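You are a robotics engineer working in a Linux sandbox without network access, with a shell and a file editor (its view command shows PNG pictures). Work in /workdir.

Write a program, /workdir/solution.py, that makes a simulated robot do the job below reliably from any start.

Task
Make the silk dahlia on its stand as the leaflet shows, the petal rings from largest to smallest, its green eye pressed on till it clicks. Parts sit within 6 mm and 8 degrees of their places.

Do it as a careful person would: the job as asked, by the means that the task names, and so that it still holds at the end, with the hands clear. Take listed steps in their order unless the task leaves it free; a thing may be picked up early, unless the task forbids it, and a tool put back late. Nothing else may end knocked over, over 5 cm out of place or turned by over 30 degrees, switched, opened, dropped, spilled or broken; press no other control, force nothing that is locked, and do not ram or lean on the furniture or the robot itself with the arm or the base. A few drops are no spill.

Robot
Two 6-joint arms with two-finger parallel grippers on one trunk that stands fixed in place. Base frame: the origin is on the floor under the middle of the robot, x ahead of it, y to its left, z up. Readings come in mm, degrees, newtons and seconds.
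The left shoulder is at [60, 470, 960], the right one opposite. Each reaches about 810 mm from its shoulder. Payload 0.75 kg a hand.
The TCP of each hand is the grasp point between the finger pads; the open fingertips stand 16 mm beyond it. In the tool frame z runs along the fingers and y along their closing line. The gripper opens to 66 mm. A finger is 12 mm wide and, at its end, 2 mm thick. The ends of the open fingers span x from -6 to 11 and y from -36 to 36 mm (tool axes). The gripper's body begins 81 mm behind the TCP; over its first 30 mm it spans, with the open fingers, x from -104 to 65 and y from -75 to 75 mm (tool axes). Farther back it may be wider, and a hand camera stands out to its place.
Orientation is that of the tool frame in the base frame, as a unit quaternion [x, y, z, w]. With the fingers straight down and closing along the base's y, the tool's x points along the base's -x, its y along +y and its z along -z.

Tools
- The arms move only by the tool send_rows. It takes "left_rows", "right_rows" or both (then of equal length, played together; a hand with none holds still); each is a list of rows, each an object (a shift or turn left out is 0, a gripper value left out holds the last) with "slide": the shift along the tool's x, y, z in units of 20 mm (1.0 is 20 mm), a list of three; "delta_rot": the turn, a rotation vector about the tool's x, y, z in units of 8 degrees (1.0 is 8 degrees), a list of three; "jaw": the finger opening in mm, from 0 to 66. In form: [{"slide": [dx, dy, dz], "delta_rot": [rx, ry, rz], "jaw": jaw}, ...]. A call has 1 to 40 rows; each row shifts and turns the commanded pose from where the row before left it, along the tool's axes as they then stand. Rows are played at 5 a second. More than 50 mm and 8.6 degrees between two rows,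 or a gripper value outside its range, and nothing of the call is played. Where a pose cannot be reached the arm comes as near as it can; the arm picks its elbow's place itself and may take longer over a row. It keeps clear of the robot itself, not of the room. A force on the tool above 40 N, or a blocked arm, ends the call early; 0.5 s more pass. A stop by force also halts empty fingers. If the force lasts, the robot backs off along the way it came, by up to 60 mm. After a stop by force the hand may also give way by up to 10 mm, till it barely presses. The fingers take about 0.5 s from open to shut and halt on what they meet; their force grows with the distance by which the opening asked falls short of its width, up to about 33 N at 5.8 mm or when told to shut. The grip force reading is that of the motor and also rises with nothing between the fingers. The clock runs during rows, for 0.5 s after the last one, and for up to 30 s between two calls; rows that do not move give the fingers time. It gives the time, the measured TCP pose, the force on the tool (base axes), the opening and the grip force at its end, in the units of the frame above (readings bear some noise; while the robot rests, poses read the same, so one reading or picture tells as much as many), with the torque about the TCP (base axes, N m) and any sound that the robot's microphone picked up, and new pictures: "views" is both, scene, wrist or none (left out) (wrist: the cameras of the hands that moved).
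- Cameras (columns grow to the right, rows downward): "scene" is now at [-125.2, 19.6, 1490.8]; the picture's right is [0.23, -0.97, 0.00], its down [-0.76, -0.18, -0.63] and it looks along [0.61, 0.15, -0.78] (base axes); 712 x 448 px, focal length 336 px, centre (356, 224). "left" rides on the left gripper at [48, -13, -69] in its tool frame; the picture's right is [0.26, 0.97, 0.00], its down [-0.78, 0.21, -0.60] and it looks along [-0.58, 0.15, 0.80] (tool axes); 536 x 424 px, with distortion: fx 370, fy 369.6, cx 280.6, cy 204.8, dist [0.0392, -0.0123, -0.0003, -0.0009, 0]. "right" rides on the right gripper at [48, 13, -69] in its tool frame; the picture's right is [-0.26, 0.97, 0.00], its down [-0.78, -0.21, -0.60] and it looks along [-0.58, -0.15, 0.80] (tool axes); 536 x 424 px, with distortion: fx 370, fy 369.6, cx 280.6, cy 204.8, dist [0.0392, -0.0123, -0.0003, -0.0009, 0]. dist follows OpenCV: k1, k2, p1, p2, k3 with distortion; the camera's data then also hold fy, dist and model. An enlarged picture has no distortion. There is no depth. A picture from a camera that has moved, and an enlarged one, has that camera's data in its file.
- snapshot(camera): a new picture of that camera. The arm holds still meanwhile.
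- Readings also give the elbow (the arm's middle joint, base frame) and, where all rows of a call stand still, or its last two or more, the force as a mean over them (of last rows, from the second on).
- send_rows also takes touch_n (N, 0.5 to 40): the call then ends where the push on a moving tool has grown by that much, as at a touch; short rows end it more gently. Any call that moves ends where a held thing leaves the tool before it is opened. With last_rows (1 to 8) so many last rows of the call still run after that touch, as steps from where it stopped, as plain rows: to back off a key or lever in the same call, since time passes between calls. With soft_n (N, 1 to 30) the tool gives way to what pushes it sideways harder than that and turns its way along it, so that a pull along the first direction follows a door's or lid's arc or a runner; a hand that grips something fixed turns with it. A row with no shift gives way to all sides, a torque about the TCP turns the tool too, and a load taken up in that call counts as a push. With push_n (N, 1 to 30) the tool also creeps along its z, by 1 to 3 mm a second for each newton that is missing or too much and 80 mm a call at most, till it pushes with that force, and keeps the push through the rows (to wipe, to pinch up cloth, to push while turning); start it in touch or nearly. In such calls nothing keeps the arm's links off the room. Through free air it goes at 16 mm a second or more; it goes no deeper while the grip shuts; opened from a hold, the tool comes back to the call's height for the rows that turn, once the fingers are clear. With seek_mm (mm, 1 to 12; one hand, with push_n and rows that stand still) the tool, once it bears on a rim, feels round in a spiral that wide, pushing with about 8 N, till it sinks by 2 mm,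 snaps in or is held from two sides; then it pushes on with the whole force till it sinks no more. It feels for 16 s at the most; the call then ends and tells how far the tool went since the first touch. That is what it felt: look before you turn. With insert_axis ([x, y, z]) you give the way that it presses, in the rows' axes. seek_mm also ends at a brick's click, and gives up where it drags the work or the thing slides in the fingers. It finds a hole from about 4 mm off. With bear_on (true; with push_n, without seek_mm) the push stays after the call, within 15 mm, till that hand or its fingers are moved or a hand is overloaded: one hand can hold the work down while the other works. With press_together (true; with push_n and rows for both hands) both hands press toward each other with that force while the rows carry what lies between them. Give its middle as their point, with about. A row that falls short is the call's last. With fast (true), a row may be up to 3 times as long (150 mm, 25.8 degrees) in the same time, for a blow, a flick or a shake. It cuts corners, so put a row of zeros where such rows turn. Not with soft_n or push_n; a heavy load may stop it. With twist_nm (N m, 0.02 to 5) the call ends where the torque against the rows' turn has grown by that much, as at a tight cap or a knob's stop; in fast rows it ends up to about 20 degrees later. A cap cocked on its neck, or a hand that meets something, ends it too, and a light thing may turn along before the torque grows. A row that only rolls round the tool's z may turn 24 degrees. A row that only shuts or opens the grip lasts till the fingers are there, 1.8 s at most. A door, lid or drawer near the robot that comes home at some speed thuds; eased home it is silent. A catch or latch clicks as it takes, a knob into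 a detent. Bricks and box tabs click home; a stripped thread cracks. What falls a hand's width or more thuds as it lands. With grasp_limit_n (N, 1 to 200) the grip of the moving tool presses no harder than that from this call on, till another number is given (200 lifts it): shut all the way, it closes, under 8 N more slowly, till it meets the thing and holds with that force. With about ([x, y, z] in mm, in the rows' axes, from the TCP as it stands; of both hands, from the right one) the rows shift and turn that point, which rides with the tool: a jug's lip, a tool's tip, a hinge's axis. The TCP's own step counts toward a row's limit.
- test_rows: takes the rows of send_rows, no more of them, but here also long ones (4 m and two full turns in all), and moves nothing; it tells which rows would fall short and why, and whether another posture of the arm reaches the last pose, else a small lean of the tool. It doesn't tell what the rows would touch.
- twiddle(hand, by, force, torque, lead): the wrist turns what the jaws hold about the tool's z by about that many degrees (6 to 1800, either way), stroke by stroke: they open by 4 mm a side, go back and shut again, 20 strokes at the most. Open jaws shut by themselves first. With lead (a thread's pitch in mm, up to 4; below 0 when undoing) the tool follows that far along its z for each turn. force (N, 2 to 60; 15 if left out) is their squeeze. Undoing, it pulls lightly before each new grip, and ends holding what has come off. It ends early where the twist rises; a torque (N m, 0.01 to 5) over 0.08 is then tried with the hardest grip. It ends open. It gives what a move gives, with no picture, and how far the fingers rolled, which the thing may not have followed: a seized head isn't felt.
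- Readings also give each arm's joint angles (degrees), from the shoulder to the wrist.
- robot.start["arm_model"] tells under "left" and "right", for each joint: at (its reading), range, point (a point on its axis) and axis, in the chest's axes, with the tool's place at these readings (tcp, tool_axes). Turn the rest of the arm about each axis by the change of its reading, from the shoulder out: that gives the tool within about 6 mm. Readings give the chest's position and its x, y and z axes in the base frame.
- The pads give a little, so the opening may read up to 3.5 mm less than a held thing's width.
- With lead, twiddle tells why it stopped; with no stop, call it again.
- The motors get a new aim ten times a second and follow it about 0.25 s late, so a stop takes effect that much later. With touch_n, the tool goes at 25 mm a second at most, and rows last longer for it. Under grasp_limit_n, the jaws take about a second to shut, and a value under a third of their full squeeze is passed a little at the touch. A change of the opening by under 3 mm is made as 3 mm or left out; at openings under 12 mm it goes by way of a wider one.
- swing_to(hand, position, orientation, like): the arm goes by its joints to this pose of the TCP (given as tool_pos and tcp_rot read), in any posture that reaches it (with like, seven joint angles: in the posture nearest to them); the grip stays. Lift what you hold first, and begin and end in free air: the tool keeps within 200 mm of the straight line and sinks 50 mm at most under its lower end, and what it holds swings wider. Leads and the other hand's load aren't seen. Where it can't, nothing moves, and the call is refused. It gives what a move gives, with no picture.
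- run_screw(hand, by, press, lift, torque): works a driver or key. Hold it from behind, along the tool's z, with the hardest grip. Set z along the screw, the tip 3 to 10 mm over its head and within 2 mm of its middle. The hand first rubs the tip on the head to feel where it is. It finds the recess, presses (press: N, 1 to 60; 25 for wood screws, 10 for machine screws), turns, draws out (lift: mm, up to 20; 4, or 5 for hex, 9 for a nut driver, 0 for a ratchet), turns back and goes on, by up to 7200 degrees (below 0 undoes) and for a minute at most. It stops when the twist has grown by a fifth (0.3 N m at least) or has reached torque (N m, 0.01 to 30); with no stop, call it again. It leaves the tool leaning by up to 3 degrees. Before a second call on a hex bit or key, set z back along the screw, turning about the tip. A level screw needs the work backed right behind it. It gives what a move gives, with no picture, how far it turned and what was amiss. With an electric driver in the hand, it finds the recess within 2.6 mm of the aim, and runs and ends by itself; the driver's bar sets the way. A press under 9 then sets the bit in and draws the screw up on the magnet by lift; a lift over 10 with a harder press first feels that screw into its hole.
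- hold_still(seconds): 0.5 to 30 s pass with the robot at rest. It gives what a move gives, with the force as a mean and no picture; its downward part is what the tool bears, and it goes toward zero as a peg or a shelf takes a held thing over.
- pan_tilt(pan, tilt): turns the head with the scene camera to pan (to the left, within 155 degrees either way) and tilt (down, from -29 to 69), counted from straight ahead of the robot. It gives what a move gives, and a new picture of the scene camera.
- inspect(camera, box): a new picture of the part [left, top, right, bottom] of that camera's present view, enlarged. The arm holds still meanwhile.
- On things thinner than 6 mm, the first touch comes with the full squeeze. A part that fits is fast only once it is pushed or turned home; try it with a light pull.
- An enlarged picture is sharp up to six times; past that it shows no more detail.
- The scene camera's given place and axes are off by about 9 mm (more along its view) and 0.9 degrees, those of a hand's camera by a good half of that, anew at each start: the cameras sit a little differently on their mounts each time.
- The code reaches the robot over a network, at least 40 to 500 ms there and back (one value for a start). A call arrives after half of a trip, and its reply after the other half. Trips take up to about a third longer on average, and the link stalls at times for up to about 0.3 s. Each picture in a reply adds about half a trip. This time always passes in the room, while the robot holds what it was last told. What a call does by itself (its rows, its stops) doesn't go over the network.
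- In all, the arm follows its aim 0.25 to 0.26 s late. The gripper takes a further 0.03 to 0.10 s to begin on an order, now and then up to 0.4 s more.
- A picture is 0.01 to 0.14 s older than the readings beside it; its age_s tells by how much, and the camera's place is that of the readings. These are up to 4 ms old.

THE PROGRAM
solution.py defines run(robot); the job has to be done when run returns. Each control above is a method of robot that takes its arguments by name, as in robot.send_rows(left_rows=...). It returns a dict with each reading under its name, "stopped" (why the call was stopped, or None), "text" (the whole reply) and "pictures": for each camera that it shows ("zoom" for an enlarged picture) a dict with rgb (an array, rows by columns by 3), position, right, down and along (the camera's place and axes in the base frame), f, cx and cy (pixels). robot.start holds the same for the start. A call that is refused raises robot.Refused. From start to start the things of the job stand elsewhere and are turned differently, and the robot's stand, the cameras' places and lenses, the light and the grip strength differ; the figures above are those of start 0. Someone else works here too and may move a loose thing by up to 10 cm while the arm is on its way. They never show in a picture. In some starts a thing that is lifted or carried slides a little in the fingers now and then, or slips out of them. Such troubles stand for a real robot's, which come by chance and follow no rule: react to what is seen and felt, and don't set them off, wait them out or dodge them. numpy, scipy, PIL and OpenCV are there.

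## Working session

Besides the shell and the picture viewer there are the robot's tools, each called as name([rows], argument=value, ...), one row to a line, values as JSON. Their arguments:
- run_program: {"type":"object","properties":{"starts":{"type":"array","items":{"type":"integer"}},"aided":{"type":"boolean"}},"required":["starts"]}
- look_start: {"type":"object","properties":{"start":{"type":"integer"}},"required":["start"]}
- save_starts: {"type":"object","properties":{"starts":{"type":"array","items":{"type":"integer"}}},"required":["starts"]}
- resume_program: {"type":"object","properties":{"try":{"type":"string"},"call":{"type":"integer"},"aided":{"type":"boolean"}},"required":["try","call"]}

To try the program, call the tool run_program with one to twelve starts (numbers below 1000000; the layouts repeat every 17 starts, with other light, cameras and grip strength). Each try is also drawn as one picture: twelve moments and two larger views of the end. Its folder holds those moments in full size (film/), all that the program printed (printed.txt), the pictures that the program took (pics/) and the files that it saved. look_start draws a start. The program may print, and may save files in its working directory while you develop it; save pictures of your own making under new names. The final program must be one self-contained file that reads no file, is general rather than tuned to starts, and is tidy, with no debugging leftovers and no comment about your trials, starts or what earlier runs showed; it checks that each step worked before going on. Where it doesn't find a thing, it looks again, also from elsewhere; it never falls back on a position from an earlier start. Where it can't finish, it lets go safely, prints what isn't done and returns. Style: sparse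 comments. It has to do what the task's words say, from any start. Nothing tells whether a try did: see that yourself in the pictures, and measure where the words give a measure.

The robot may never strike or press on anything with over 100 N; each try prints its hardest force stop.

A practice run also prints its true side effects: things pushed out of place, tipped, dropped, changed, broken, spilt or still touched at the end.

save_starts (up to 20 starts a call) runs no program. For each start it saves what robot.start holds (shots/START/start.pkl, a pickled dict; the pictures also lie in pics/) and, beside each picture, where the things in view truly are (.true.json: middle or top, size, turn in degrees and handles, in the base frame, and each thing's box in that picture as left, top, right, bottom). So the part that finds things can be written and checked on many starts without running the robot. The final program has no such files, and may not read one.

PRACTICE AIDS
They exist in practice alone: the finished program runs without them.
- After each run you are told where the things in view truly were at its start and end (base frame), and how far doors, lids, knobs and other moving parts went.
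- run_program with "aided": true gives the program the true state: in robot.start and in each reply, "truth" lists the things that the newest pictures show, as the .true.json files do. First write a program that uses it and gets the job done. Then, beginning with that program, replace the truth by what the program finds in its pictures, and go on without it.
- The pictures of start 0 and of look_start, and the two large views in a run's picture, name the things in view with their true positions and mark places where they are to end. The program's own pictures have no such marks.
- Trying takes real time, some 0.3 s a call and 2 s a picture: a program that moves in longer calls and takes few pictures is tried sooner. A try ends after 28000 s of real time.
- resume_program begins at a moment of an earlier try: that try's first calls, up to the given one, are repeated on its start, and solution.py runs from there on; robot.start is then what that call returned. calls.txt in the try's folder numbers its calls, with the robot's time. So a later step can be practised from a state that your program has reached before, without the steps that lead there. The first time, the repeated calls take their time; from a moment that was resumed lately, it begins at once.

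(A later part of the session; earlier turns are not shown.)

```bash
cd /workdir; cat src/g_job.py
```

```text
KNOB = 122.0
STEM_LENGTH = 178.0
TIP_HEIGHT = 143.5
TRIES = 6


class Part:
    """A loose part. Depths count down from the top of its hub; `outside` is the depth of a grip round the whole of it."""

    def __init__(self, name, size, length, face=6.4, rim=0, lean=44, outside=None):
        self.name, self.size, self.length, self.face, self.rim = name, size, length, face, rim
        self.leans = np.arange(lean, -1, -3)
        self.outside = outside is not None
        self.depth = outside if self.outside else 4.6 if length < 10 else 6
        self.width = size if self.outside else 13
        self.jaw = min(size + 12, 66) if self.outside else 22
        self.place, self.tried = None, []

    def grip_point(self, hand):
        return hand.tip - ([0, 0, 2] if self.outside else [3.6, 0, 0])


def leaflet_parts():
    return [Part("first leaf collar", 124, 18, 6.0), Part("second leaf collar", 124, 18, 6.0), Part("calyx", 48, 12),
            Part("124 mm ring", 124, 9, rim=3), Part("110 mm ring", 110, 9, rim=11),
            Part("96 mm ring", 96, 9, rim=15, lean=39), Part("82 mm ring", 82, 9, rim=17, lean=33),
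            Part("62 mm ring", 62, 9, rim=19, outside=-11), Part("48 mm ring", 48, 9, rim=15, outside=-8),
            Part("stamen crown", 30, 6, 8.65, rim=8, outside=-4), Part("eye", 16, 14, lean=60, outside=5.5)]


class Job:
    def __init__(self, robot):
        self.robot = robot
        self.hands = [Hand(robot, name) for name in HANDS]
        self.stem, self.parts = Part("stem", 13, STEM_LENGTH), leaflet_parts()
        self.eye = self.parts[-1]
        self.loose = [self.stem, *self.parts]
        self.head = self.table = self.stand = self.block = self.tip = None
        self.stack, self.tries = 0.0, 0

    def other(self, hand):
        return self.hands[hand is self.hands[0]]

    def posts(self):
        """What stands up from the table, as (x, y, radius, top)."""
        if self.table is None:
            return []
        posts = self.table.walls + [(*self.stand[:2], 52, self.stand[2])]
        if self.block is not None:
            posts.append((*self.block[:2], 24, self.block[2]))
        if self.tip is not None:
            posts += [(*self.tip[:2], 6, self.tip[2] + 5), (*self.tip[:2], 64, self.tip[2] - 110 + self.stack)]
        elif self.stem.place is not None:
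            posts.append((*self.stem.place[:2], 8, self.stem.place[2]))
        return posts

    def go(self, hand, q, **options):
        other = self.other(hand)
        if norm(other.q - PARK) > 8:
            other.follow(route(other, PARK, self.posts() + shadow(hand, hand.q), other.load_balls()))
        hand.follow(route(hand, q, self.posts(), hand.load_balls()), **options)

    def rate(self, hand, spots, point, R):
        """The cost of bringing a point of the tool to each of the spots, for many tool axes."""
        rated = [rate_poses(hand, spot - R @ point, R, self.posts()) for spot in spots]
        rolls = np.array([q[:, 5] for q, _ in rated])
        return np.max([cost for _, cost in rated], 0) + np.ptp(rolls, 0) / 20 + np.abs(rolls[0]) / 150

    def stance(self, hand, spots, point, R, extra=0.0):
        cost = self.rate(hand, spots, point, R) + extra
        if np.isinf(cost.min()):
            raise Trouble(f"a place is out of the {hand.hand} hand's reach")
        return R[np.argmin(cost)]

    def face(self, hand, target, distance, lean=23, axis=UP):
        """Bring the hand's camera before the target; at a lean of 23 it looks along the axis."""
        point = hand.before_camera(distance)
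        R, leans = leanings(axis, np.arange(-12, 64, 5))
        extra = np.abs(leans - lean) / 4 + norm(hand.ik(target - R @ point, R) - hand.q) / 100
        R = self.stance(hand, [target], point, R, extra)
        self.go(hand, hand.ik(target - R @ point, R), jaw=None if hand.load else 60, rest=2)

    def sight(self, camera, what, guess, spread, axis=UP):
        """Find a feature of the stem or the stand, first in a wide picture if need be."""
        shape, detail, radius, fits = FEATURES[what]
        if spread > 10:
            guess = find_shape(camera.look(guess, spread + radius), guess, [axis], shape, detail, spread, fits)[0]
        view = camera.look(guess, radius + 3)
        point, _, share = find_shape(view, guess, [axis], shape, detail, min(spread, 10), fits)
        if share < 0.62: note('   sight', what, point, 'share %.2f' % share)
        if share < 0.45:
            raise Trouble(f"the {what} is not where it was expected")
        return view, point

    def measure(self, hand, what, guess, spread, distance=140):
        """A feature's place from two views."""
        rays = []
        for lean in (48, 20):
            self.face(hand, guess, distance, lean)
            view, guess = self.sight(hand, what, guess, spread)
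            rays.append((view.eye, guess - view.eye))
            spread = 6
        return crossing(rays)[0] if angle(rays[0][1], rays[1][1]) > 12 else guess

    def calibrate(self, hand):
        """Learn the arm's and its camera's errors by looking at one hub from many postures."""
        hand.forget()
        near = sorted((part for part in self.parts[2:9] if part.place is not None),
                      key=lambda part: abs(norm(part.place[:2] - hand.shoulder[:2]) - 470))
        part = near[self.tries % 3]
        spot, biases, misses = part.place, [], 0
        for q in viewing_poses(hand, spot, self.posts(), 11):
            self.go(hand, q, jaw=60, rest=3)
            poses, mark = self.hub(hand, part, spot, UP, 35, 45)
            biases.append(hand.view.bias)
            misses = 0 if mark > 0.6 else misses + 1
            if misses == 3:
                break
            if not misses:
                spot, scatter = hand.fit_errors(poses[0][0])
        note('calibrated', hand.hand, part.name, len(hand.sightings), hand.zero, 'scatter %.2f' % scatter if hand.sightings else '')
        if len(hand.sightings) < 8 or scatter > 1.0:
            raise Trouble(f"the {part.name} did not serve to calibrate the {hand.hand} arm")
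        hand.bias = np.median(biases, 0)
        self.go(hand, PARK + [0, 0, 0, 0, -15, 0])
        hand.find_fingertips()

    def align(self):
        """Both arms see the stand's hole; their distances to it tell what their waists are off by."""
        seen = [self.measure(hand, "stand's hole", self.stand, 35) for hand in self.hands]
        ways = np.array([np.cross(UP, point - hand.shoulder)[:2] for point, hand in zip(seen, self.hands)])
        turns = np.degrees(np.linalg.solve((ways * [[1], [-1]]).T, (seen[1] - seen[0])[:2]))
        note('waists', turns, seen[0][2], seen[1][2])
        if np.abs(turns).max() > 4.5:
            raise Trouble("the arms disagree about the stand")
        for hand, by in zip(self.hands, turns):
            hand.correct(hand.zero + [by, 0, 0, 0, 0, 0])
        hole = seen[1] + np.r_[ways[1] * np.radians(turns[1]), 0]
        self.go(self.hands[1], PARK)
        self.head.correct(self.sight(self.head, "stand's hole", self.stand, 30)[1], hole)
        self.stand = hole
        self.survey()

    def watch(self, hand, target):
        """Point a hand's camera at the place where the other hand works, from another side than the head's."""
        point, busy = hand.before_camera(230), self.other(hand)
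        posts = self.posts() + shadow(busy, busy.q)
        R = leanings(UP, range(50, 81, 5))[0]
        q, cost = rate_poses(hand, target - R @ point, R, posts)
        cost = cost + np.abs(angle(R @ (point - hand.seat[0]), target - self.head.whole.eye) - 65) / 8
        if np.isinf(cost.min()):
            raise Trouble("the stand can't be watched")
        hand.follow(route(hand, q[np.argmin(cost)], posts), jaw=60, rest=2)

    def take_stem(self, hand):
        tip = self.stem.place
        if tip is None:
            raise Trouble("the stem is not to be seen")
        self.face(hand, tip, 150, 44)
        view, knob = self.sight(hand, "stem's knob", tip - UP * KNOB, 35)
        knob = view.on_plane(view.project(knob), tip - UP * KNOB)
        view, tip = self.sight(hand, "stem's tip", knob + UP * KNOB, 9)
        way = unit(knob - view.eye)
        along = (tip - view.eye) @ way
        axis = unit(tip - view.eye - way * (along + np.sqrt(KNOB ** 2 - norm(view.eye + way * along - tip) ** 2)))
        self.block, self.stem.place = tip - axis * 152, tip - UP * 50
        point, grip = hand.tip - [0, 0, 3], tip - axis * 22
        R = self.stance(hand, [grip, grip + UP * 60], point, leanings(axis, [44])[0])
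        self.go(hand, hand.ik(grip + axis * 45 - R @ point, R), jaw=60, rest=2)
        view, tip = self.sight(hand, "stem's tip", tip, 6, axis)
        grip = view.on_plane(view.project(tip), grip + axis * 22) - axis * 22
        hand.move(grip + axis * 16 - R @ point, R, 10, jaw=24)
        hand.lower(grip, point, [10, 6, 3, 1, 0, 0], -axis)
        note('stem', 'tilt %.1f' % angle(axis, UP), hand.at(point) - grip)
        hand.grip(0, grasp_limit_n=200)
        hand.load, self.stem.place = self.stem, None
        hand.held = hand.R.T @ (grip + axis * 22 - hand.p), unit(hand.R.T @ axis * [1, 0, 1])
        self.stem_in_hand(hand)
        hand.move(hand.p + axis * 55, step=8, rest=2)

    def stem_in_hand(self, hand):
        tip, axis = hand.held
        if not 2 < hand.width < 7:
            raise Trouble("the stem is not in the fingers")
        tip = hand.R.T @ (self.sight(hand, "stem's tip", hand.at(tip), 9, hand.R @ axis)[1] - hand.p)
        note('stem in hand', tip, hand.width)
        hand.held = tip, axis
        return tip - axis * STEM_LENGTH

    def plant_stem(self, hand):
        """The fingers hide the stem's foot from their own camera, so the other hand and the head watch it."""
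        other, axis = self.other(hand), hand.held[1]
        end = self.stem_in_hand(hand)
        R = self.stance(hand, [self.stand + UP * 25, self.stand - UP * 35], end, leanings(UP, [lean_of(axis)])[0])
        R = turn_onto(R @ axis, UP) @ R
        self.go(hand, hand.ik(self.stand + UP * 25 - R @ end, R), rest=2)
        end = self.stem_in_hand(hand)
        self.watch(other, self.stand)
        holes = [self.sight(camera, "stand's hole", self.stand, 10) for camera in (other, self.head)]
        for height in (12, 5, 4):
            rays = []
            for camera, (view, hole) in zip((other, self.head), holes):
                shift = self.stand - view.on_plane(view.project(hole), self.stand)
                view = camera.look(hand.at(end) - shift, 20)
                foot, _, share = find_shape(view, hand.at(end) - shift, [UP], foot_lines, 0.3, 16)
                rays.append((view.eye + shift, foot - view.eye))
            foot, miss = crossing(rays)
            note('foot', foot - self.stand, 'miss %.2f' % miss, foot - hand.at(end))
            if miss > 1.5:
                raise Trouble("the stem's foot is not to be seen")
            end = hand.R.T @ (foot - hand.p)
            hand.held = hand.held[0], unit(hand.held[0] - end)
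            if height > 10:
                R = turn_onto(hand.R @ hand.held[1], UP) @ hand.R
                hand.move(self.stand + UP * height - R @ end, R, 6)
            hand.lower(self.stand, end, [height] * 2)
        hand.lower(self.stand, end, [1, -3, -7, -12, -18, -24, -30], within=0.9)
        note('planted', hand.at(end) - self.stand, hand.force)
        if (hand.at(end) - self.stand)[2] > -24:
            hand.move(hand.p + UP * 40)
            raise Trouble("the stem doesn't go into the stand")
        hand.release(60)
        self.tip = self.stand + UP * TIP_HEIGHT
        hand.move(hand.p + UP * 45)

    def set_stem(self):
        hand = self.hands[1]
        if self.tip is None:
            if hand.load is None:
                self.take_stem(hand)
            self.plant_stem(hand)
        other = self.other(hand)
        tip = self.measure(hand, "stem's tip", self.tip, 10, 130)
        note('tip', tip - self.stand)
        if abs(tip[2] - self.stand[2] - TIP_HEIGHT) > 4:
            raise Trouble("the stem is not down in the stand")
        other.correct(other.zero, tip - self.measure(other, "stem's tip", tip, 9, 130))
        self.tip = tip
        self.loose.remove(self.stem)

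    def hub(self, hand, part, spot, axis, spread, tilt):
        """Two poses (top, axis) of a part that one picture leaves open, and a mark up to 1."""
        if part is self.eye:
            return self.eye_pose(hand, spot, axis, spread, tilt)
        if spread > 6:
            poses, _ = find_bore(hand.look(spot, spread + 8), spot, axis, 3.0, part.face, spread, tilt)
            spot, axis, tilt = *poses[0], 14
        return find_bore(hand.look(spot, 10), spot, axis, 3.0, part.face, 6, tilt)

    def eye_pose(self, hand, top, axis, spread, tilt):
        middle = top - 7 * axis
        if spread > 6:
            middle = find_eye(hand.look(middle, spread + 10), middle, [axis], spread, 20)[0]
        view = hand.look(middle, 15)
        axes = axes_round(axis, 14) if tilt < 30 else [UP, *circle(0, UP, 1, 12)]
        middle, axis, share = find_eye(view, middle, axes, 6, 10)
        if tilt >= 30 and abs(axis[2]) > 0.7:
            up = axis * np.sign(axis[2])
            axis = -up if find_bore(view, middle + 7 * up, up, 2.7, 7.4, 5, 14)[1] > 0.6 else up
            middle, axis, share = find_eye(view, middle, [axis], 4, 10)
        return [(middle + 7 * axis, axis)] * 2, share

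    def locate(self, hand, part):
        """The top and axis of a loose part, from two views that agree."""
        spot, found, ways = part.place, [], [UP, *unit(UP + circle(0, UP, 0.53, 6))]
        while ways:
            try:
                self.face(hand, spot, 150 if found else 180, axis=ways.pop(0))
            except Trouble:
                continue
            poses, mark = self.hub(hand, part, spot, UP, 12 if found else 40, 56)
            note('   view', poses[0][0] - part.place, 'tilt %.0f %.0f mark %.2f' % (angle(poses[0][1], UP), angle(poses[1][1], UP), mark))
            if mark < 0.5:
                continue
            sight = unit(hand.view.eye - poses[0][0])
            for (top, axis), (earlier, earlier_sight) in sorted(((a, b) for a in poses for b in found),
                                                                key=lambda pair: angle(pair[0][1], pair[1][0][1])):
                if angle(sight, earlier_sight) > 12 and angle(axis, earlier[1]) < 9 and norm(top - earlier[0]) < 6:
                    axis = unit(axis + earlier[1])
                    return top, UP * np.sign(axis[2]) if abs(axis[2]) > 0.997 else axis
            found += [(pose, sight) for pose in poses]
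            spot = poses[0][0] - (7 * (poses[0][1] - UP) if part is self.eye else 0)
            ways.sort(key=lambda way: min(angle(way, pose[1]) for pose in poses) + norm(way - heading(hand.q[0] + 180)) * 10)
        raise Trouble(f"the {part.name} is not where it was seen")

    def over_stem(self, part):
        return [self.tip + UP * (part.length - part.depth + height) for height in (40, -15)]

    def placing_costs(self, hand, part):
        R, leans = leanings(UP, part.leans)
        return R, self.rate(hand, self.over_stem(part), part.grip_point(hand), R) + np.abs(leans - 30) / 8

    def sight_tip(self, hand):
        view, tip = self.sight(hand, "stem's tip", self.tip, 9)
        self.tip = view.on_plane(view.project(tip), self.tip)

    def find_tip(self, hand, part):
        """Measure the stem's tip from the posture in which the part is to go on."""
        R, costs = self.placing_costs(hand, part)
        R = R[np.argmin(costs)]
        self.go(hand, hand.ik(self.over_stem(part)[0] - R @ part.grip_point(hand), R), jaw=60, rest=2)
        self.sight_tip(hand)

    def choose_grasp(self, hand, part, grip, axis, way):
        point = part.grip_point(hand)
        if axis[2] < -0.5:
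            R, costs = leanings(axis, [-138, -135, 135, 138])[0], 0.0
        else:
            R = leanings(axis, part.leans)[0]
            costs = np.repeat(self.placing_costs(hand, part)[1].reshape(len(part.leans), -1).min(1), len(R) // len(part.leans))
        near = [(*other.place[:2], min(other.size / 2, 50), other.place[2] + other.rim)
                for other in self.loose if other is not part and other.place is not None]
        fingers = grip + np.einsum("nij,kj->nki", R, finger_cloud(part.jaw) + hand.tip - point)
        gap = np.minimum(gap_to(fingers, self.posts() + near), fingers[..., 2] - TABLE + 9).min(1)
        costs = costs + (np.maximum(12 - gap, 0) / 3) ** 2
        for closing in part.tried:
            costs = costs + 8 * np.abs(R[:, :, 1] @ closing) ** 8
        R = self.stance(hand, [grip, grip - way * 40], point, R, costs)
        part.tried.append(R[:, 1])
        return R

    def pick(self, hand, part):
        top, axis = self.locate(hand, part)
        depth = part.depth if axis[2] > -0.5 else part.length - part.depth
        way = -UP if part is self.eye else -axis
        point, grip = part.grip_point(hand), top - axis * depth
        R = self.choose_grasp(hand, part, grip, axis, way)
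        clear = part.rim + part.depth + 7 if part.outside else part.depth + 5
        self.go(hand, hand.ik(grip - way * (clear + 35) - R @ point, R), jaw=part.jaw)
        hand.move(grip - way * (clear + 10) - R @ point, R, 8, rest=2)
        poses, mark = self.hub(hand, part, top, axis, 6, 14)
        if mark < 0.4:
            raise Trouble(f"the {part.name} has moved")
        grip = poses[0][0] - (poses[0][1] if part is self.eye else axis) * depth
        hand.lower(grip, point, [clear + 4, clear + 1], way)
        hand.hover(grip, point, clear, 0.9, way)
        free = hand.lower(grip, point, np.linspace(clear, 0, int(clear / 3.5) + 2)[1:], way, 0.7)
        for _ in range(4):
            if free and ((grip - hand.at(point)) @ way > 0.7 or hand.aside(grip, point, way) > 1.2):
                free = hand.lower(grip, point, [0], way, 0.7)
        note('at', hand.R.T @ (hand.at(point) - grip), 'up %.1f' % ((grip - hand.at(point)) @ way), hand.force, free, 'tilt %.0f' % angle(axis, UP), 'lean %.0f' % angle(-R[:, 2], axis))
        if (grip - hand.at(point)) @ way > 3:
            raise Trouble(f"the fingers don't get at the {part.name}")
        hand.unload()
        hand.grip(0, grasp_limit_n=200 if part is self.eye else 10 if part.outside else 15)
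        hand.load, hand.held = part, (hand.R.T @ (grip + axis * depth - hand.p), hand.R.T @ axis)
        self.in_hand(hand)
        hand.move(hand.p + unit(UP - way) * 28, step=8, rest=2)
        self.in_hand(hand)

    def in_hand(self, hand):
        """Measure how the part sits in the fingers; gives the lower end of its bore, and its axis."""
        part, (top, axis) = hand.load, hand.held
        if hand.width < 0.6 * part.width:
            raise Trouble(f"the {part.name} is not in the fingers")
        poses, mark = self.hub(hand, part, hand.at(top), hand.R @ axis, 6, 28)
        if mark < 0.4:
            poses, mark = self.hub(hand, part, hand.at(top), hand.R @ axis, 16, 28 if part is self.eye else 56)
        found = min(poses, key=lambda pose: angle(pose[1], hand.R @ axis))
        held = hand.R.T @ (found[0] - hand.p), hand.R.T @ found[1]
        if mark < 0.6 or norm(held[0] - top) > 1 or angle(held[1], axis) > 4: note('in hand', held[0], 'moved %.1f turned %.1f' % (norm(held[0] - top), angle(held[1], axis)), 'lean %.1f side %.1f' % (lean_of(held[1]), np.degrees(held[1][1])), 'mark %.2f' % mark, hand.width)
        if mark < 0.4:
            raise Trouble(f"the {part.name} sits badly in the fingers")
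        hand.held = held
        return held[0] - held[1] * part.length, held[1]

    def bring_over(self, hand, part):
        """Carry the held part to just above the stem's tip; gives the lower end of its bore."""
        for _ in range(3):
            top, axis = hand.held
            end = top - axis * part.length
            R = leanings(UP, [lean_of(axis)])[0]
            R = R @ turn_onto(axis, R[0].T @ UP)
            R = self.stance(hand, [self.tip + UP * 40, self.tip - UP * 15], end, R)
            self.go(hand, hand.ik(self.tip + UP * 40 - R @ end, R), rest=2)
            end, now = self.in_hand(hand)
            if angle(now, axis) < 8:
                R = turn_onto(R @ now, UP) @ R
                hand.move(self.tip + UP * 22 - R @ end, R, 6)
                hand.lower(self.tip, end, [15, 10, 7, 5])
                end, now = self.in_hand(hand)
                if angle(hand.R @ now, UP) < 6:
                    hand.hover(self.tip, end, 3.5, 0.5)
                    return end
        raise Trouble(f"the {part.name} doesn't keep still in the fingers")

    def sink(self, hand, end, depth):
        """Go down over the tip; False if the part lands on it."""
        note('hover', hand.at(end) - self.tip)
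        for _ in range(9):
            height = (hand.at(end) - self.tip)[2]
            if height < -depth or not hand.lower(self.tip, end, [height - 2.5], within=0.9 if height > 1 else 5):
                break
        return (hand.at(end) - self.tip)[2] < -depth

    def slide_on(self, hand, part, end):
        """Lower the part along the stem, and let it go once the tip shows through it."""
        if not self.sink(hand, end, 3):
            return False
        deep = min(45, KNOB - self.stack - 8)
        hand.lower(self.tip, end, np.linspace(-5, -deep, int(deep / 7) + 2)[1:])
        share = find_shape(hand.look(self.tip, 9), self.tip, [UP], tip_lines, 0.14, 6, is_green)[2]
        note('down', hand.at(end) - self.tip, hand.force, 'share %.2f' % share)
        return share > 0.45 and (hand.at(end) - self.tip)[2] < -part.length - 1

    def press_on(self, hand, part, end):
        """Push the eye home in the grip: let go before the click, it would spring off."""
        self.sink(hand, end, 1.5)
        for _ in range(25):
            if hand.heard_click or hand.force[2] > 26:
                break
            height = (hand.at(end) - self.tip)[2]
            hand.creep(self.tip + UP * (height - 3), end, within=0.8 if height < -2.5 else 5)
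        note('pressed', hand.at(end) - self.tip, hand.force)
        return hand.heard_click

    def put_on(self, part):
        if part.place is None:
            raise Trouble(f"the {part.name} is not to be seen")
        hand = min(self.hands, key=lambda hand: norm(part.place - hand.shoulder))
        self.find_tip(hand, part)
        self.pick(hand, part)
        if (hand.R @ hand.held[1])[2] < -0.5:
            raise Trouble(f"the {part.name} lay upside down")
        for _ in range(4):
            end = self.bring_over(hand, part)
            hand.heard_click = False
            if (self.press_on if part is self.eye else self.slide_on)(hand, part, end):
                break
            note('MISS', hand.at(end) - self.tip, hand.force)
            hand.look(hand.at(hand.held[0]), 12)
            hand.move(hand.p + UP * (self.tip[2] + 25 - hand.at(end)[2]), step=8)
            self.face(self.other(hand), self.tip, 130)
            self.sight_tip(self.other(hand))
        else:
            raise Trouble(f"the {part.name} doesn't go on the stem")
        hand.release(part.jaw)
        self.loose.remove(part)
        self.stack += part.length
        hand.move(hand.p + UP * (self.tip[2] + 30 - hand.at(end)[2]), step=12)
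        top = self.stand + (self.tip - self.stand) * (1 - (KNOB - self.stack) / TIP_HEIGHT)
        self.face(hand, top, 170, 55)
        self.robot.tag = ('top', part.name, top, hand.camera().eye, hand.camera().axes)
        hand.look(top, 18)
        self.robot.tag = None

    def set_down(self, hand):
        """Put what a hand holds on a free spot of the table, as near upright as can be; the stem is laid flat."""
        part, (top, axis) = hand.load, hand.held
        middle = top - axis * part.length / 2
        spot = self.table.free_spot(hand.shoulder, max(part.size, part.length) / 2)
        R = leanings(UP, np.arange(-80, 81, 2))[0][::3]
        tilts = angle(R @ axis, UP)
        rim = np.vstack([circle(top + axis * part.rim, axis, part.size / 2), circle(top - axis * part.length, axis, 8)])
        heights = -((rim - middle) @ R[:, 2].T).min(0)
        spots = spot + UP * heights[:, None]
        R = self.stance(hand, [spots, spots + UP * 40], middle, R, np.abs(tilts - 90 * (part is self.stem)) / 2)
        spot = spot - UP * ((rim - middle) @ R[2]).min()
        note('set down', part.name, spot, 'tilt %.0f' % angle(R @ axis, UP))
        self.go(hand, hand.ik(spot + UP * 45 - R @ middle, R))
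        hand.move(spot + UP * 15 - R @ middle, R, 8)
        hand.lower(spot, middle, [10, 6, 3, 1, 0, -1, -2])
        hand.release(min(hand.width + 14, 66))

    def recover(self):
        for hand in self.hands:
            hand.grip(None)
            if hand.load and hand.width < 2:
                hand.load = None
            if not hand.load:
                hand.grip(max(hand.width, 22))
            hand.rise(35)
            if hand.load and hand.load is not self.stem:
                self.set_down(hand)
                hand.rise(35)
        self.go(min(self.hands, key=lambda hand: hand.p[2]), PARK)
        self.survey()

    def attempt(self, step, *args):
        print('==', step.__name__, [getattr(a, 'name', None) or a.hand for a in args])
        for self.tries in range(TRIES):
            try:
                if self.tries:
                    self.recover()
                return step(*args)
            except (Trouble, self.robot.Refused) as trouble:
                reason = trouble
                note('TROUBLE', trouble)
        raise Trouble(reason)

    def begin(self):
        for hand in self.hands:
            hand.swing(PARK)
        self.head = Head(self.robot)
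        self.survey()

    def work(self):
        self.begin()
        for hand in self.hands:
            self.attempt(self.calibrate, hand)
        self.attempt(self.align)
        self.attempt(self.set_stem)
        for part in self.parts:
            self.attempt(self.put_on, part)
        self.go(self.hands[1], PARK)
        self.survey()


def run(robot):
    Job(robot).work()
```

```bash
cd /workdir; cat src/c_view.py src/d_find.py src/e_hand.py src/dev.py /tmp/stub.py
```

```text
class Camera:
    """A pinhole camera."""

    def __init__(self, eye, axes, f, middle, size):
        self.eye, self.axes, self.f = np.array(eye, float), np.array(axes, float), f
        self.middle, self.size = np.array(middle), np.array(size)

    def depth(self, points):
        return (points - self.eye) @ self.axes[2]

    def scale(self, point):
        """Pixels a millimetre."""
        return self.f / self.depth(point)

    def project(self, points):
        local = (np.asarray(points) - self.eye) @ self.axes.T
        return self.middle + self.f * local[..., :2] / local[..., 2:]

    def ray(self, pixels):
        local = (np.asarray(pixels) - self.middle) / self.f
        return local @ self.axes[:2] + self.axes[2]

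    def on_plane(self, pixels, point, normal=UP):
        ray = self.ray(pixels)
        return self.eye + ray * ((point - self.eye) @ normal / (ray @ normal))[..., None]

    def shows(self, pixels):
        return ((pixels > 1) & (pixels < self.size - 1)).all(-1)

    def box(self, points, border=0.0):
        """The box round these points, for an enlarged picture."""
        points = np.atleast_2d(points)
        pixels, border = self.project(points), border * self.scale(points.mean(0))
        low, high = pixels.min(0) - border, pixels.max(0) + border
        half = np.clip(((high - low) / self.size).max(), 1 / 6, 1) * self.size / 2
        middle = np.clip((low + high) / 2, half, self.size - half)
        return np.r_[middle - half, middle + half].tolist()


class View(Camera):
    """A picture with its camera."""

    def __init__(self, pic):
        rgb = pic["rgb"]
        super().__init__(pic["position"], [pic["right"], pic["down"], pic["along"]], pic["f"],
                         [pic["cx"], pic["cy"]], rgb.shape[1::-1])
        self.rgb = cv2.GaussianBlur(rgb.astype(np.float32), (0, 0), 0.8)

    def colours(self, pixels):
        grid = (pixels - 0.5).astype(np.float32).reshape(len(pixels), -1, 2)
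        found = cv2.remap(self.rgb, grid, None, cv2.INTER_LINEAR, borderMode=cv2.BORDER_REPLICATE)
        return found.reshape(pixels.shape[:-1] + (3,))

    def edges(self, pixels, normals, reach, first=False):
        """Offset and strength of the sharpest colour step along each normal, or of the first one."""
        steps = np.arange(-reach - 1, reach + 1.01, 0.5)
        strip = self.colours(pixels[:, None] + normals[:, None] * steps[:, None])
        slope = norm(strip[:, 4:] - strip[:, :-4]) / 2
        if first:
            clear = slope > np.maximum(0.12 * slope.max(1, keepdims=True), 2.0)
            slope = slope * (np.cumsum(np.cumsum(clear, 1) > 0, 1) <= 8)
        peak = np.clip(slope.argmax(1), 1, slope.shape[1] - 2)
        a, b, c = (slope[np.arange(len(peak)), peak + k] for k in (-1, 0, 1))
        offset = steps[peak + 2] + 0.25 * np.clip((a - c) / np.minimum(a - 2 * b + c, -1e-6), -2, 2)
        return offset, b * ((b >= a) & (b >= c) & self.shows(pixels))


def circle(centre, axis, radius, count=48):
    u, v = cross_axes(axis)
    a = np.arange(count)[:, None] * 2 * np.pi / count
    return centre + radius * (u * np.cos(a) + v * np.sin(a))


def circle_outline(view, centre, axis, radius, count=48):
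    """Pixels of a circle, and normals that point inward."""
    pixels = view.project(circle(centre, axis, radius, count))
    normals = unit(np.roll(pixels, -1, 0) - np.roll(pixels, 1, 0))[:, ::-1] * [1, -1]
    return pixels, normals * np.sign(np.sum(normals * (pixels.mean(0) - pixels)))


def line_outline(view, lines):
    a, b = view.project(lines[:, 0]), view.project(lines[:, 1])
    return (a + b) / 2, unit(b - a)[:, ::-1] * [1, -1]


def circle_lines(centre, axis, radius, count=48):
    points = circle(centre, axis, radius, count)
    return np.stack([points, np.roll(points, -1, 0)], 1)


def hull_lines(view, corners, closed, step):
    """A convex shape's outline in short pieces, without the edges between corners from `closed` on."""
    pixels = view.project(corners)
    hull = cv2.convexHull(pixels.astype(np.float32), returnPoints=False).ravel()
    lines = []
    for a, b in zip(hull, np.roll(hull, -1)):
        if min(a, b) < closed:
            count = int(norm(pixels[a] - pixels[b]) / view.scale(corners[a]) / step) + 1
            points = np.linspace(corners[a], corners[b], count + 1)
            lines += zip(points[:-1], points[1:])
    return np.array(lines)


def turned_lines(view, top, axis, profile, step, open_end=False):
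    """The outline of a convex turned shape, given as (radius, depth below its top)."""
    corners = np.vstack([circle(top - axis * depth, axis, radius) for radius, depth in profile])
    return hull_lines(view, corners, len(corners) - 48 * open_end, step)


def fit_shape(views, shape, top, axis, reaches, doubt=(10, 5)):
    """Shift and tilt shape(view, top, axis) onto the edges; also gives the share of it that lies on one.

    The doubt about the given pose is in mm and degrees."""
    first = top, axis
    for reach in reaches:
        marks = []
        for view in views:
            lines = shape(view, top, axis)
            pixels, normals = line_outline(view, lines)
            offset, strength = view.edges(pixels, normals, reach)
            good = strength > 1.0
            marks.append((view, lines.mean(1)[good] - top, (pixels + normals * offset[:, None])[good], normals[good], len(good)))
        sides = np.array(cross_axes(axis))

        def misses(x):
            R = turn(x[3:] @ sides)
            return np.concatenate([np.sum((view.project(top + x[:3] + points @ R.T) - pixels) * normals, 1)
                                   for view, points, pixels, normals, _ in marks])

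        def errors(x):
            miss = misses(x) / max(0.6, reach / 6)
            return np.r_[np.sign(miss) * np.sqrt(np.log1p(miss ** 2)), (top + x[:3] - first[0]) / doubt[0],
                         np.degrees(turn(x[3:] @ sides) @ axis - first[1]) / doubt[1]]

        x = least_squares(errors, np.zeros(5), max_nfev=15, xtol=1e-4, ftol=1e-4).x
        share = np.sum(np.abs(misses(x)) < 1.3) / sum(mark[4] for mark in marks)
        top, axis = top + x[:3], turn(x[3:] @ sides) @ axis
    return top, axis, share


STEM_TIP = ((1, 0), (2.46, 3.5), (2.46, 8))
STEM_FOOT = ((1.2, 0), (2.75, 3.2), (2.75, 14))
EYE_PROFILE = ((3, 0.3), (6.2, 1.4), (8, 3.7), (8, 13.4), (7.4, 14))


def edge_field(view, scale):
    """Edge directions as doubled angles, with strong edges counting no more than clear ones."""
    small = cv2.resize(view.rgb, None, fx=scale, fy=scale, interpolation=cv2.INTER_AREA)
    small = cv2.GaussianBlur(np.log(small + 25), (0, 0), 0.6)
    gx, gy = (cv2.Sobel(small, cv2.CV_32F, *d) / 8 for d in ((1, 0), (0, 1)))
    field = np.dstack([(gx * gx - gy * gy).sum(2), (2 * gx * gy).sum(2)])
    return field / (norm(field)[..., None] + 0.03 ** 2)


def candidates(view, guess, axes, shape, detail, spread, sizes=(0.92, 1, 1.08), count=5):
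    """Places and axes near the guess at which a shape fits the edges best; detail is in mm."""
    scale = min(1.0, 1 / view.scale(guess) / detail)
    field = edge_field(view, scale)
    middle = view.project(guess)
    best, which, tried = np.full(field.shape[:2], -9, np.float32), np.zeros(field.shape[:2], int), []
    for axis in axes:
        pixels, normals = line_outline(view, shape(view, guess, axis))
        doubled = np.stack([normals[:, 0] ** 2 - normals[:, 1] ** 2, 2 * normals[:, 0] * normals[:, 1]], 1)
        for size in sizes:
            cells = np.round((pixels - middle)[:, ::-1] * scale * size).astype(int)
            half = np.abs(cells).max()
            kernel = np.zeros((2 * half + 1, 2 * half + 1, 2), np.float32)
            np.add.at(kernel, tuple(cells.T + half), doubled / len(cells))
            score = sum(cv2.filter2D(field[..., k], -1, kernel[..., k], borderType=cv2.BORDER_CONSTANT) for k in (0, 1))
            which[score > best] = len(tried)
            best = np.maximum(best, score)
            tried.append((axis, size))
    rows, columns = np.nonzero((best == ndimage.maximum_filter(best, 7)) & (best > 0.12))
    pixels = (np.stack([columns, rows], 1) + 0.5) / scale
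    near = np.nonzero(norm(pixels - middle) < spread * view.scale(guess))[0]
    found = []
    for i in near[np.argsort(-best[rows[near], columns[near]])][:count]:
        axis, size = tried[which[rows[i], columns[i]]]
        found.append((view.eye + view.ray(pixels[i]) * view.depth(guess) / size, axis))
    return found


def axes_round(axis, most):
    """Directions that cover a cone about the axis."""
    u, v = cross_axes(axis)
    found = [axis]
    for tilt in np.arange(14, most + 1, 14):
        for a in np.linspace(0, 2 * np.pi, int(tilt / 2.4), endpoint=False):
            found.append(turn((u * np.cos(a) + v * np.sin(a)) * tilt) @ axis)
    return found


def circle_poses(view, pixels, radius):
    """The two (centre, axis) of a circle of this radius that is seen through these pixels."""
    ahead = unit(view.ray(pixels.mean(0)))
    frame = np.array([*cross_axes(ahead), ahead])
    local = view.ray(pixels) @ frame.T
    x, y = (local[:, :2] / local[:, 2:]).T
    a, b, c, d, e = np.linalg.lstsq(np.stack([x * x, 2 * x * y, y * y, 2 * x, 2 * y], 1), np.ones(len(x)), rcond=None)[0]
    (low, mid, high), vectors = np.linalg.eigh([[a, b, d], [b, c, e], [d, e, -1]])
    if not low < 0 < mid:
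        return []
    along, aside = vectors[:, 0] * np.sign(vectors[2, 0]) @ frame, vectors[:, 2] @ frame
    s, c = np.sqrt((high - mid) / (high - low)), np.sqrt((mid - low) / (high - low))
    return [(view.eye + radius * (k * low * s * aside + high * c * along) / np.sqrt(-low * high), -k * s * aside - c * along)
            for k in (-1, 1)]


def fit_circle(view, centre, axis, radius, reaches, first=False, least=1.0):
    """Both poses of the circle on the nearest edges, and the share of it that lies on an edge."""
    a = np.arange(96) * np.pi / 48
    waves = np.stack([np.ones(96), np.cos(a), np.sin(a), np.cos(2 * a), np.sin(2 * a)], 1)
    for reach in reaches:
        pixels, normals = circle_outline(view, centre, axis, radius, 96)
        offset, strength = view.edges(pixels, normals, reach, first)
        weight = seen = (strength > least) * 1.0
        for width in (reach / 2, reach / 3, reach / 5, 0.7, 0.5):
            terms = np.linalg.solve((waves.T * weight) @ waves + np.diag([0.05, 0.05, 0.05, 0.3, 0.3]), (waves.T * weight) @ offset)
            miss = offset - waves @ terms
            weight = seen / (1 + (miss / max(width, 0.5)) ** 2) ** 2
        poses = circle_poses(view, pixels + normals * (waves @ terms)[:, None], radius)
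        if not poses:
            return [(centre, axis)] * 2, 0.0
        poses.sort(key=lambda pose: -pose[1] @ axis)
        centre, axis = poses[0]
    return poses, np.mean(seen * (np.abs(miss) < 0.9))


def fit_bore(view, centre, axis, bore, face):
    """Both poses of a bore's rim in a flat, plain face, and a mark up to 1."""
    poses = fit_circle(view, centre, axis, bore, [max(3, int(view.scale(centre) * k)) for k in (1, 0.6)], True)[0]
    poses, share = fit_circle(view, *poses[0], bore, [2.5, 2])
    inner, outer = (np.log(view.colours(view.project(circle(*poses[0], bore + (face - bore) * k))) + 25) for k in (0.3, 0.7))
    return poses, share * np.mean(norm(inner - outer) < 0.12)


def find_bore(view, guess, axis, bore, face, spread, tilt):
    def shape(view, top, axis):
        return np.vstack([circle_lines(top, axis, radius, 96) for radius in (bore, face)])

    best = [(guess, axis)] * 2, 0.0
    for centre, start in candidates(view, guess, axes_round(axis, tilt), shape, bore / 5, spread):
        poses, mark = fit_bore(view, centre, start, bore, face)
        if mark > best[1] and 0.8 < view.depth(poses[0][0]) / view.depth(guess) < 1.25:
            best = sorted(poses, key=lambda pose: -pose[1] @ axis), mark
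        if best[1] > 0.85:
            break
    return best


def find_shape(view, guess, axes, shape, detail, spread, fits=None, tilt=3, count=8):
    """The best fit of a shape near the guess, as (top, axis, share); `fits` can turn a fit down."""
    best = guess, axes[0], 0.0
    for top, axis in candidates(view, guess, axes, shape, detail, spread, (0.96, 1, 1.04), count):
        reach = max(4, int(1.5 * detail * view.scale(guess)))
        found = fit_shape([view], shape, top, axis, (reach, max(2, reach // 2), 2), (0.02 * view.depth(guess), tilt))
        if found[2] > best[2] and (fits is None or fits(view, *found[:2])):
            best = found
        if best[2] > 0.85:
            break
    return best


def tip_lines(view, top, axis):
    return np.vstack([circle_lines(top, axis, 1, 48), turned_lines(view, top, axis, STEM_TIP, 0.35, True)])


def foot_lines(view, foot, axis):
    return turned_lines(view, foot, -axis, STEM_FOOT, 0.35, True)


def knob_lines(view, top, axis):
    return circle_lines(top, axis, 6.4)


def hole_lines(view, top, axis):
    return np.vstack([circle_lines(top, axis, 4.5), circle_lines(top - 2 * axis, axis, 3.0, 32)])


def eye_lines(view, middle, axis):
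    return turned_lines(view, middle + 7 * axis, axis, EYE_PROFILE, 1)


def find_eye(view, middle, axes, spread, tilt):
    """Fit the eye's outline to the patch of its own hue."""
    hue, saturation, _ = cv2.split(cv2.cvtColor(view.rgb / 255, cv2.COLOR_RGB2HSV))
    rows, columns = np.indices(hue.shape)
    near = norm(np.dstack([columns, rows]) - view.project(middle)) < (spread + 4) * view.scale(middle)
    lime = near & (np.abs(hue - 74) < 17) & (saturation > 0.4)
    if not lime.any():
        return middle, axes[0], 0.0
    patch = copy.copy(view)
    likeness = np.clip(1.6 - np.abs(hue - np.median(hue[lime])) / 11, 0, 1) * np.clip((saturation - 0.15) / 0.2, 0, 1)
    patch.rgb = np.dstack([120 * cv2.GaussianBlur(likeness, (0, 0), 1)] * 3)
    best = middle, axes[0], 0.0
    for axis in axes:
        found = find_shape(patch, middle, [axis], eye_lines, 0.8, spread, tilt=tilt, count=2)
        if found[2] > best[2] + 0.03:
            best = found
    return best


def is_green(view, top, axis, radius=1.7, depth=1.5):
    red, green, blue = np.median(view.colours(view.project(circle(top - axis * depth, axis, radius, 16))), 0)
    return green > 1.02 * red and green > 1.1 * blue


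FEATURES = {"stem's tip": (tip_lines, 0.14, 6, is_green),
            "stem's knob": (knob_lines, 0.8, 8, lambda *fit: is_green(*fit, 5, 0)),
            "stand's hole": (hole_lines, 0.6, 6, None)}


def crossing(rays):
    """The point nearest to rays given as (start, direction), and its greatest distance from one."""
    blocks = [np.eye(3) - np.outer(unit(way), unit(way)) for _, way in rays]
    point = np.linalg.solve(sum(blocks), sum(block @ start for block, (start, _) in zip(blocks, rays)))
    return point, max(norm(block @ (point - start)) for block, (start, _) in zip(blocks, rays))


def finger_corners(width, side):
    """One finger, from the middle of the fingertips: its end, and a section 18 mm farther back."""
    y = width / 2 + 0.05
    corners = [(5, y, 0), (-5, y, 0), (-5, y + 1.6, 0), (5, y + 1.6, 0),
               (7.9, y + 2.05, -18), (-11.9, y + 2.05, -18), (-11.9, y + 10.85, -18), (7.9, y + 10.85, -18)]
    return np.array(corners) * [1, side, 1]


class Hand(Arm):
    """An arm with its camera."""

    def __init__(self, robot, hand):
        super().__init__(robot, hand)
        first = View(robot.start["pictures"][hand])
        self.lens = first.f, first.middle, first.size
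        self.mount = np.array([47.8, -12.64 * self.side, -69.45]), Rotation.from_matrix(first.axes @ self.R).as_matrix()
        self.bias = first.eye - self.p - self.R @ self.mount[0]
        self.tip = np.array([3.3, 0.0, 17.5])
        self.load = self.held = self.view = None
        self.forget()

    def forget(self):
        self.seat, self.sightings = self.mount, []
        self.correct(np.zeros(6))

    def release(self, jaw):
        self.unload()
        self.load = None
        self.grip(jaw)

    def before_camera(self, distance):
        """A point that the camera sees just above the fingertips."""
        return self.seat[0] + unit(self.tip - self.seat[0] + [8, 0, 0]) * distance

    def load_balls(self):
        if self.load is None:
            return NO_LOAD
        top, axis = self.held
        if self.load.name == "stem":
            return np.array([[*(top - axis * depth), 7] for depth in range(0, 179, 22)])
        end = top - axis * self.load.length
        return np.c_[np.vstack([circle(end, axis, self.load.size / 2 * k, 12) for k in (0.05, 0.5, 1)]), np.full(36, 3)]

    def camera(self):
        return Camera(self.p + self.R @ self.seat[0], self.seat[1] @ self.R.T, *self.lens)

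    def look(self, points, border=0.0):
        box = self.camera().box(points, border)
        view = View(self.robot.inspect(camera=self.hand, box=box)["pictures"]["zoom"])
        R = Rotation.from_matrix(view.axes.T @ self.mount[1]).as_matrix()
        view.bias = view.eye - R @ self.mount[0] - self.told[0]
        self.locate(view.eye - R @ self.mount[0], R)
        camera = self.camera()
        view.eye, view.axes, self.view = camera.eye, camera.axes, view
        return view

    def fit_errors(self, seen):
        """Add a sighting of a resting point and fit the joints' offsets and the camera's seat; gives its place and scatter."""
        self.sightings.append((self.motors, self.view.axes @ (seen - self.view.eye)))
        motors, point = (np.array(column) for column in zip(*self.sightings))
        spread = np.array([0.01, 0.5, 0.5, 3, 2, 3, 4, 4, 5, 0.6, 0.6, 0.6, 1])
        ray, far = unit(point), norm(point) / 150

        def places(x):
            p, R = self.fk(motors + x[:6])
            axes = R @ (self.mount[1] @ turn(x[9:12])).T
            seen = p + R @ (self.mount[0] + x[6:9]) + np.einsum("nij,nj->ni", axes, point * (1 + x[12] / 100 * far[:, None]))
            return seen, axes

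        def errors(x):
            seen, axes = places(x)
            miss = np.einsum("nji,nj->ni", axes, seen - x[13:])
            return np.r_[across(miss, ray).ravel() / 0.2, np.sum(miss * ray, 1) / (0.5 * far ** 2), x[:13] / spread]

        x = np.r_[np.zeros(13), places(np.zeros(13))[0][0]]
        x = least_squares(errors, least_squares(errors, x).x, loss="soft_l1").x
        self.seat = self.mount[0] + x[6:9], self.mount[1] @ turn(x[9:12])
        self.correct(x[:6])
        return x[13:], 0.2 * np.sort(norm(errors(x)[:3 * len(point)].reshape(-1, 3)))[-2:][0]

    def find_fingertips(self):
        def finger_lines(view, tip, axis):
            return np.vstack([hull_lines(view, finger_corners(view.jaw, side) + tip, 4, 0.7) for side in (-1, 1)])

        views = []
        for jaw in (60, 16):
            self.send([], jaw, rest=4)
            ends = np.vstack([finger_corners(jaw, side)[:4] for side in (-1, 1)]) + self.tip
            view = self.look(self.p + ends @ self.R.T, 10)
            view.eye, view.axes, view.jaw = self.seat[0], self.seat[1], self.width
            views.append(view)
        self.grip(60)
        tip, _, share = fit_shape(views, finger_lines, self.tip, UP, (20, 12, 6, 3, 2), (3, 0.01))
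        print('tip', self.hand, tip, share)
        if share > 0.4 and norm(tip - self.tip) < 5:
            self.tip = tip


def viewing_poses(hand, target, posts, count):
    """Unlike postures from which the hand's camera sees the target."""
    rng = np.random.default_rng(0)
    R = np.array([leaning(UP, heading(rng.uniform(0, 360)), rng.uniform(0, 50)) for _ in range(1500)])
    R = turn(rng.normal(0, 6, (len(R), 3))) @ R
    ray = unit(unit(hand.tip - hand.seat[0]) + rng.uniform(-0.1, 0.1, (len(R), 3)) + [0.12, 0, 0.08])
    p = target - np.einsum("nij,nj->ni", R, hand.seat[0] + ray * rng.uniform(135, 210, (len(R), 1)))
    q, cost = rate_poses(hand, p, R, posts)
    q = q[(cost < 2.5) & (np.einsum("nj,nj->n", R[:, 2], ray) < -0.78)]
    weighted = q * [3, 2, 1.5, 1.5, 1.5, 0.5]
    chosen = [np.argmin(norm(weighted - np.median(weighted, 0)))]
    while len(chosen) < count:
        chosen.append(np.argmax(norm(weighted[:, None] - weighted[chosen]).min(1)))
    order = [chosen.pop(0)]
    while chosen:
        order.append(chosen.pop(np.argmin(norm(q[chosen] - q[order[-1]]))))
    return q[order]


def finger_cloud(width):
    """Points along both fingers, from the middle of the fingertips."""
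    corners = np.array([finger_corners(width, side) for side in (-1, 1)])
    return np.linspace(corners[:, :4], corners[:, :4] + 2.5 * (corners[:, 4:] - corners[:, :4]), 7).reshape(-1, 3)


class Head:
    """The scene camera."""

    def __init__(self, robot):
        self.robot = robot
        self.whole = View(robot.pan_tilt(pan=0, tilt=50)["pictures"]["scene"])
        self.fix = np.eye(3)

    def camera(self):
        return Camera(self.whole.eye, self.whole.axes @ self.fix.T, self.whole.f, self.whole.middle, self.whole.size)

    def zoom(self, box):
        view = View(self.robot.inspect(camera="scene", box=[float(edge) for edge in box])["pictures"]["zoom"])
        view.axes = view.axes @ self.fix.T
        return view

    def look(self, points, border=0.0):
        return self.zoom(self.camera().box(points, border))

    def tiles(self):
        """Enlarged pictures that cover the table."""
        pixels = self.camera().project(np.array([(x, y, TABLE) for x in AREA[0] for y in AREA[1]]))
        low, high = np.maximum(pixels.min(0), 0), np.minimum(pixels.max(0), self.whole.size)
        half = self.whole.size / 8
        spots = [np.linspace(a + h, b - h, int(np.ceil((b - a) / (1.95 * h)))) for a, b, h in zip(low, high, half)]
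        return [self.zoom([x - half[0], y - half[1], x + half[0], y + half[1]]) for x in spots[0] for y in spots[1]]

    def correct(self, seen, true):
        self.fix = turn_onto(seen - self.whole.eye, true - self.whole.eye) @ self.fix


import pickle as _pickle, traceback as _tb, time as _time
class Spy:
    def __init__(s, robot):
        s._r = robot; s.start = robot.start; s.Refused = robot.Refused; s.log = []; s.tag = None; s.n = 0; s.truth = {}
        s.t = 0
    def __getattr__(s, name):
        f = getattr(s._r, name)
        def call(**k):
            s.n += 1
            r = f(**k)
            e = {a: b for a, b in r.items() if a not in ('pictures', 'arm_model')}
            e['pictures'] = {c: {**{a: b for a, b in p.items() if a != 'rgb'}, 'png': cv2.imencode('.jpg', p['rgb'][..., ::-1], [cv2.IMWRITE_JPEG_QUALITY, 96, cv2.IMWRITE_JPEG_SAMPLING_FACTOR, cv2.IMWRITE_JPEG_SAMPLING_FACTOR_444])[1]} for c, p in (r.get('pictures') or {}).items()}
            s.t = r.get('t', s.t)
            if r.get('heard'): print('  [%d] HEARD' % s.n, r['heard'])
            if r.get('stopped'): print('  [%d] STOP' % s.n, r['stopped'])
            s.log.append(dict(n=s.n, call=name, args=k, tag=s.tag, r=e))
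            return r
        return call
    def save(s):
        _pickle.dump(dict(start=s.start, log=s.log), open('log.pkl', 'wb'))
np.set_printoptions(precision=2, suppress=True, linewidth=200)
_F = open('notes.txt', 'w')
_print = print
def print(*a): _print(*a, file=_F, flush=True)
def note(*a): print('  [%d]' % SPY.n, *a)
_run = run
def run(robot):
    global SPY
    SPY = Spy(robot)
    try:
        _run(SPY)
    except Exception:
        print(_tb.format_exc()); _print(_tb.format_exc()[-300:])
    SPY.save()
    print('END calls', SPY.n, 'cpu', round(_time.process_time()))


class Table:
    def free_spot(s, shoulder, radius):
        G = np.array([(x, y) for x in range(330, 640, 10) for y in range(-520, 540, 10)], float)
        gap = np.min([norm(G - p[:2]) - r for p, r in s.things], 0) - radius
        for t in s.boards:
            d = np.abs((G - t['centre'][:2]) @ turn([0, 0, t['yaw']])[:2, :2]) - np.array(t['size'][:2]) / 2
            gap = np.minimum(gap, d.max(1) - radius)
        k = np.argmin(np.maximum(30 - gap, 0) * 10 + np.abs(norm(G - shoulder[:2]) - 480))
        return np.r_[G[k], 737]


def survey(self):
    self.robot.tag = 'survey'
    self.head.tiles(); self.robot.snapshot(camera='scene')
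    self.robot.tag = None
    T = self.robot.log[-1]['r']['truth']
    def get(k, size=None): return [t for t in T if k in t['name'] and (size is None or t['size'][0] == size)]
    stand = np.array(get('stand')[0]['centre']) + UP * 20
    if self.stand is None or norm(self.stand - stand) > 15: self.stand = stand
    self.table = Table(); self.table.walls = []
    for t in get('leaflet'):
        for k in range(-3, 4): self.table.walls.append((*(np.array(t['centre']) + heading(t['yaw']) * 60 * k)[:2], 75, 1005))
    self.table.boards = get('board')
    self.table.things = [(np.array(t['centre']), t['size'][0] / 2) for t in T if 'board' not in t['name']]
    collars = [t for t in get('collar') if t['centre'][2] < 800]
    P = [get('stem')] + [collars[:1], collars[-1:]] + [get('calyx')] + [get('ring', s) for s in (124, 110, 96, 82, 62, 48)] + [get('crown'), get('eye')]
    for part, t in zip([self.stem] + self.parts, P):
        if part in self.loose and not any(h.load is part for h in self.hands):
            old = part.place
            part.place = np.r_[t[0]['centre'][:2], 748 + part.length] if t else None
            if t and (old is None or norm(old[:2] - part.place[:2]) > 5) and self.robot.n > 20: note('SURVEY', part.name, old, t[0]['centre'], t[0].get('tilt'))
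            if not t: note('SURVEY no', part.name)
Job.survey = survey
```

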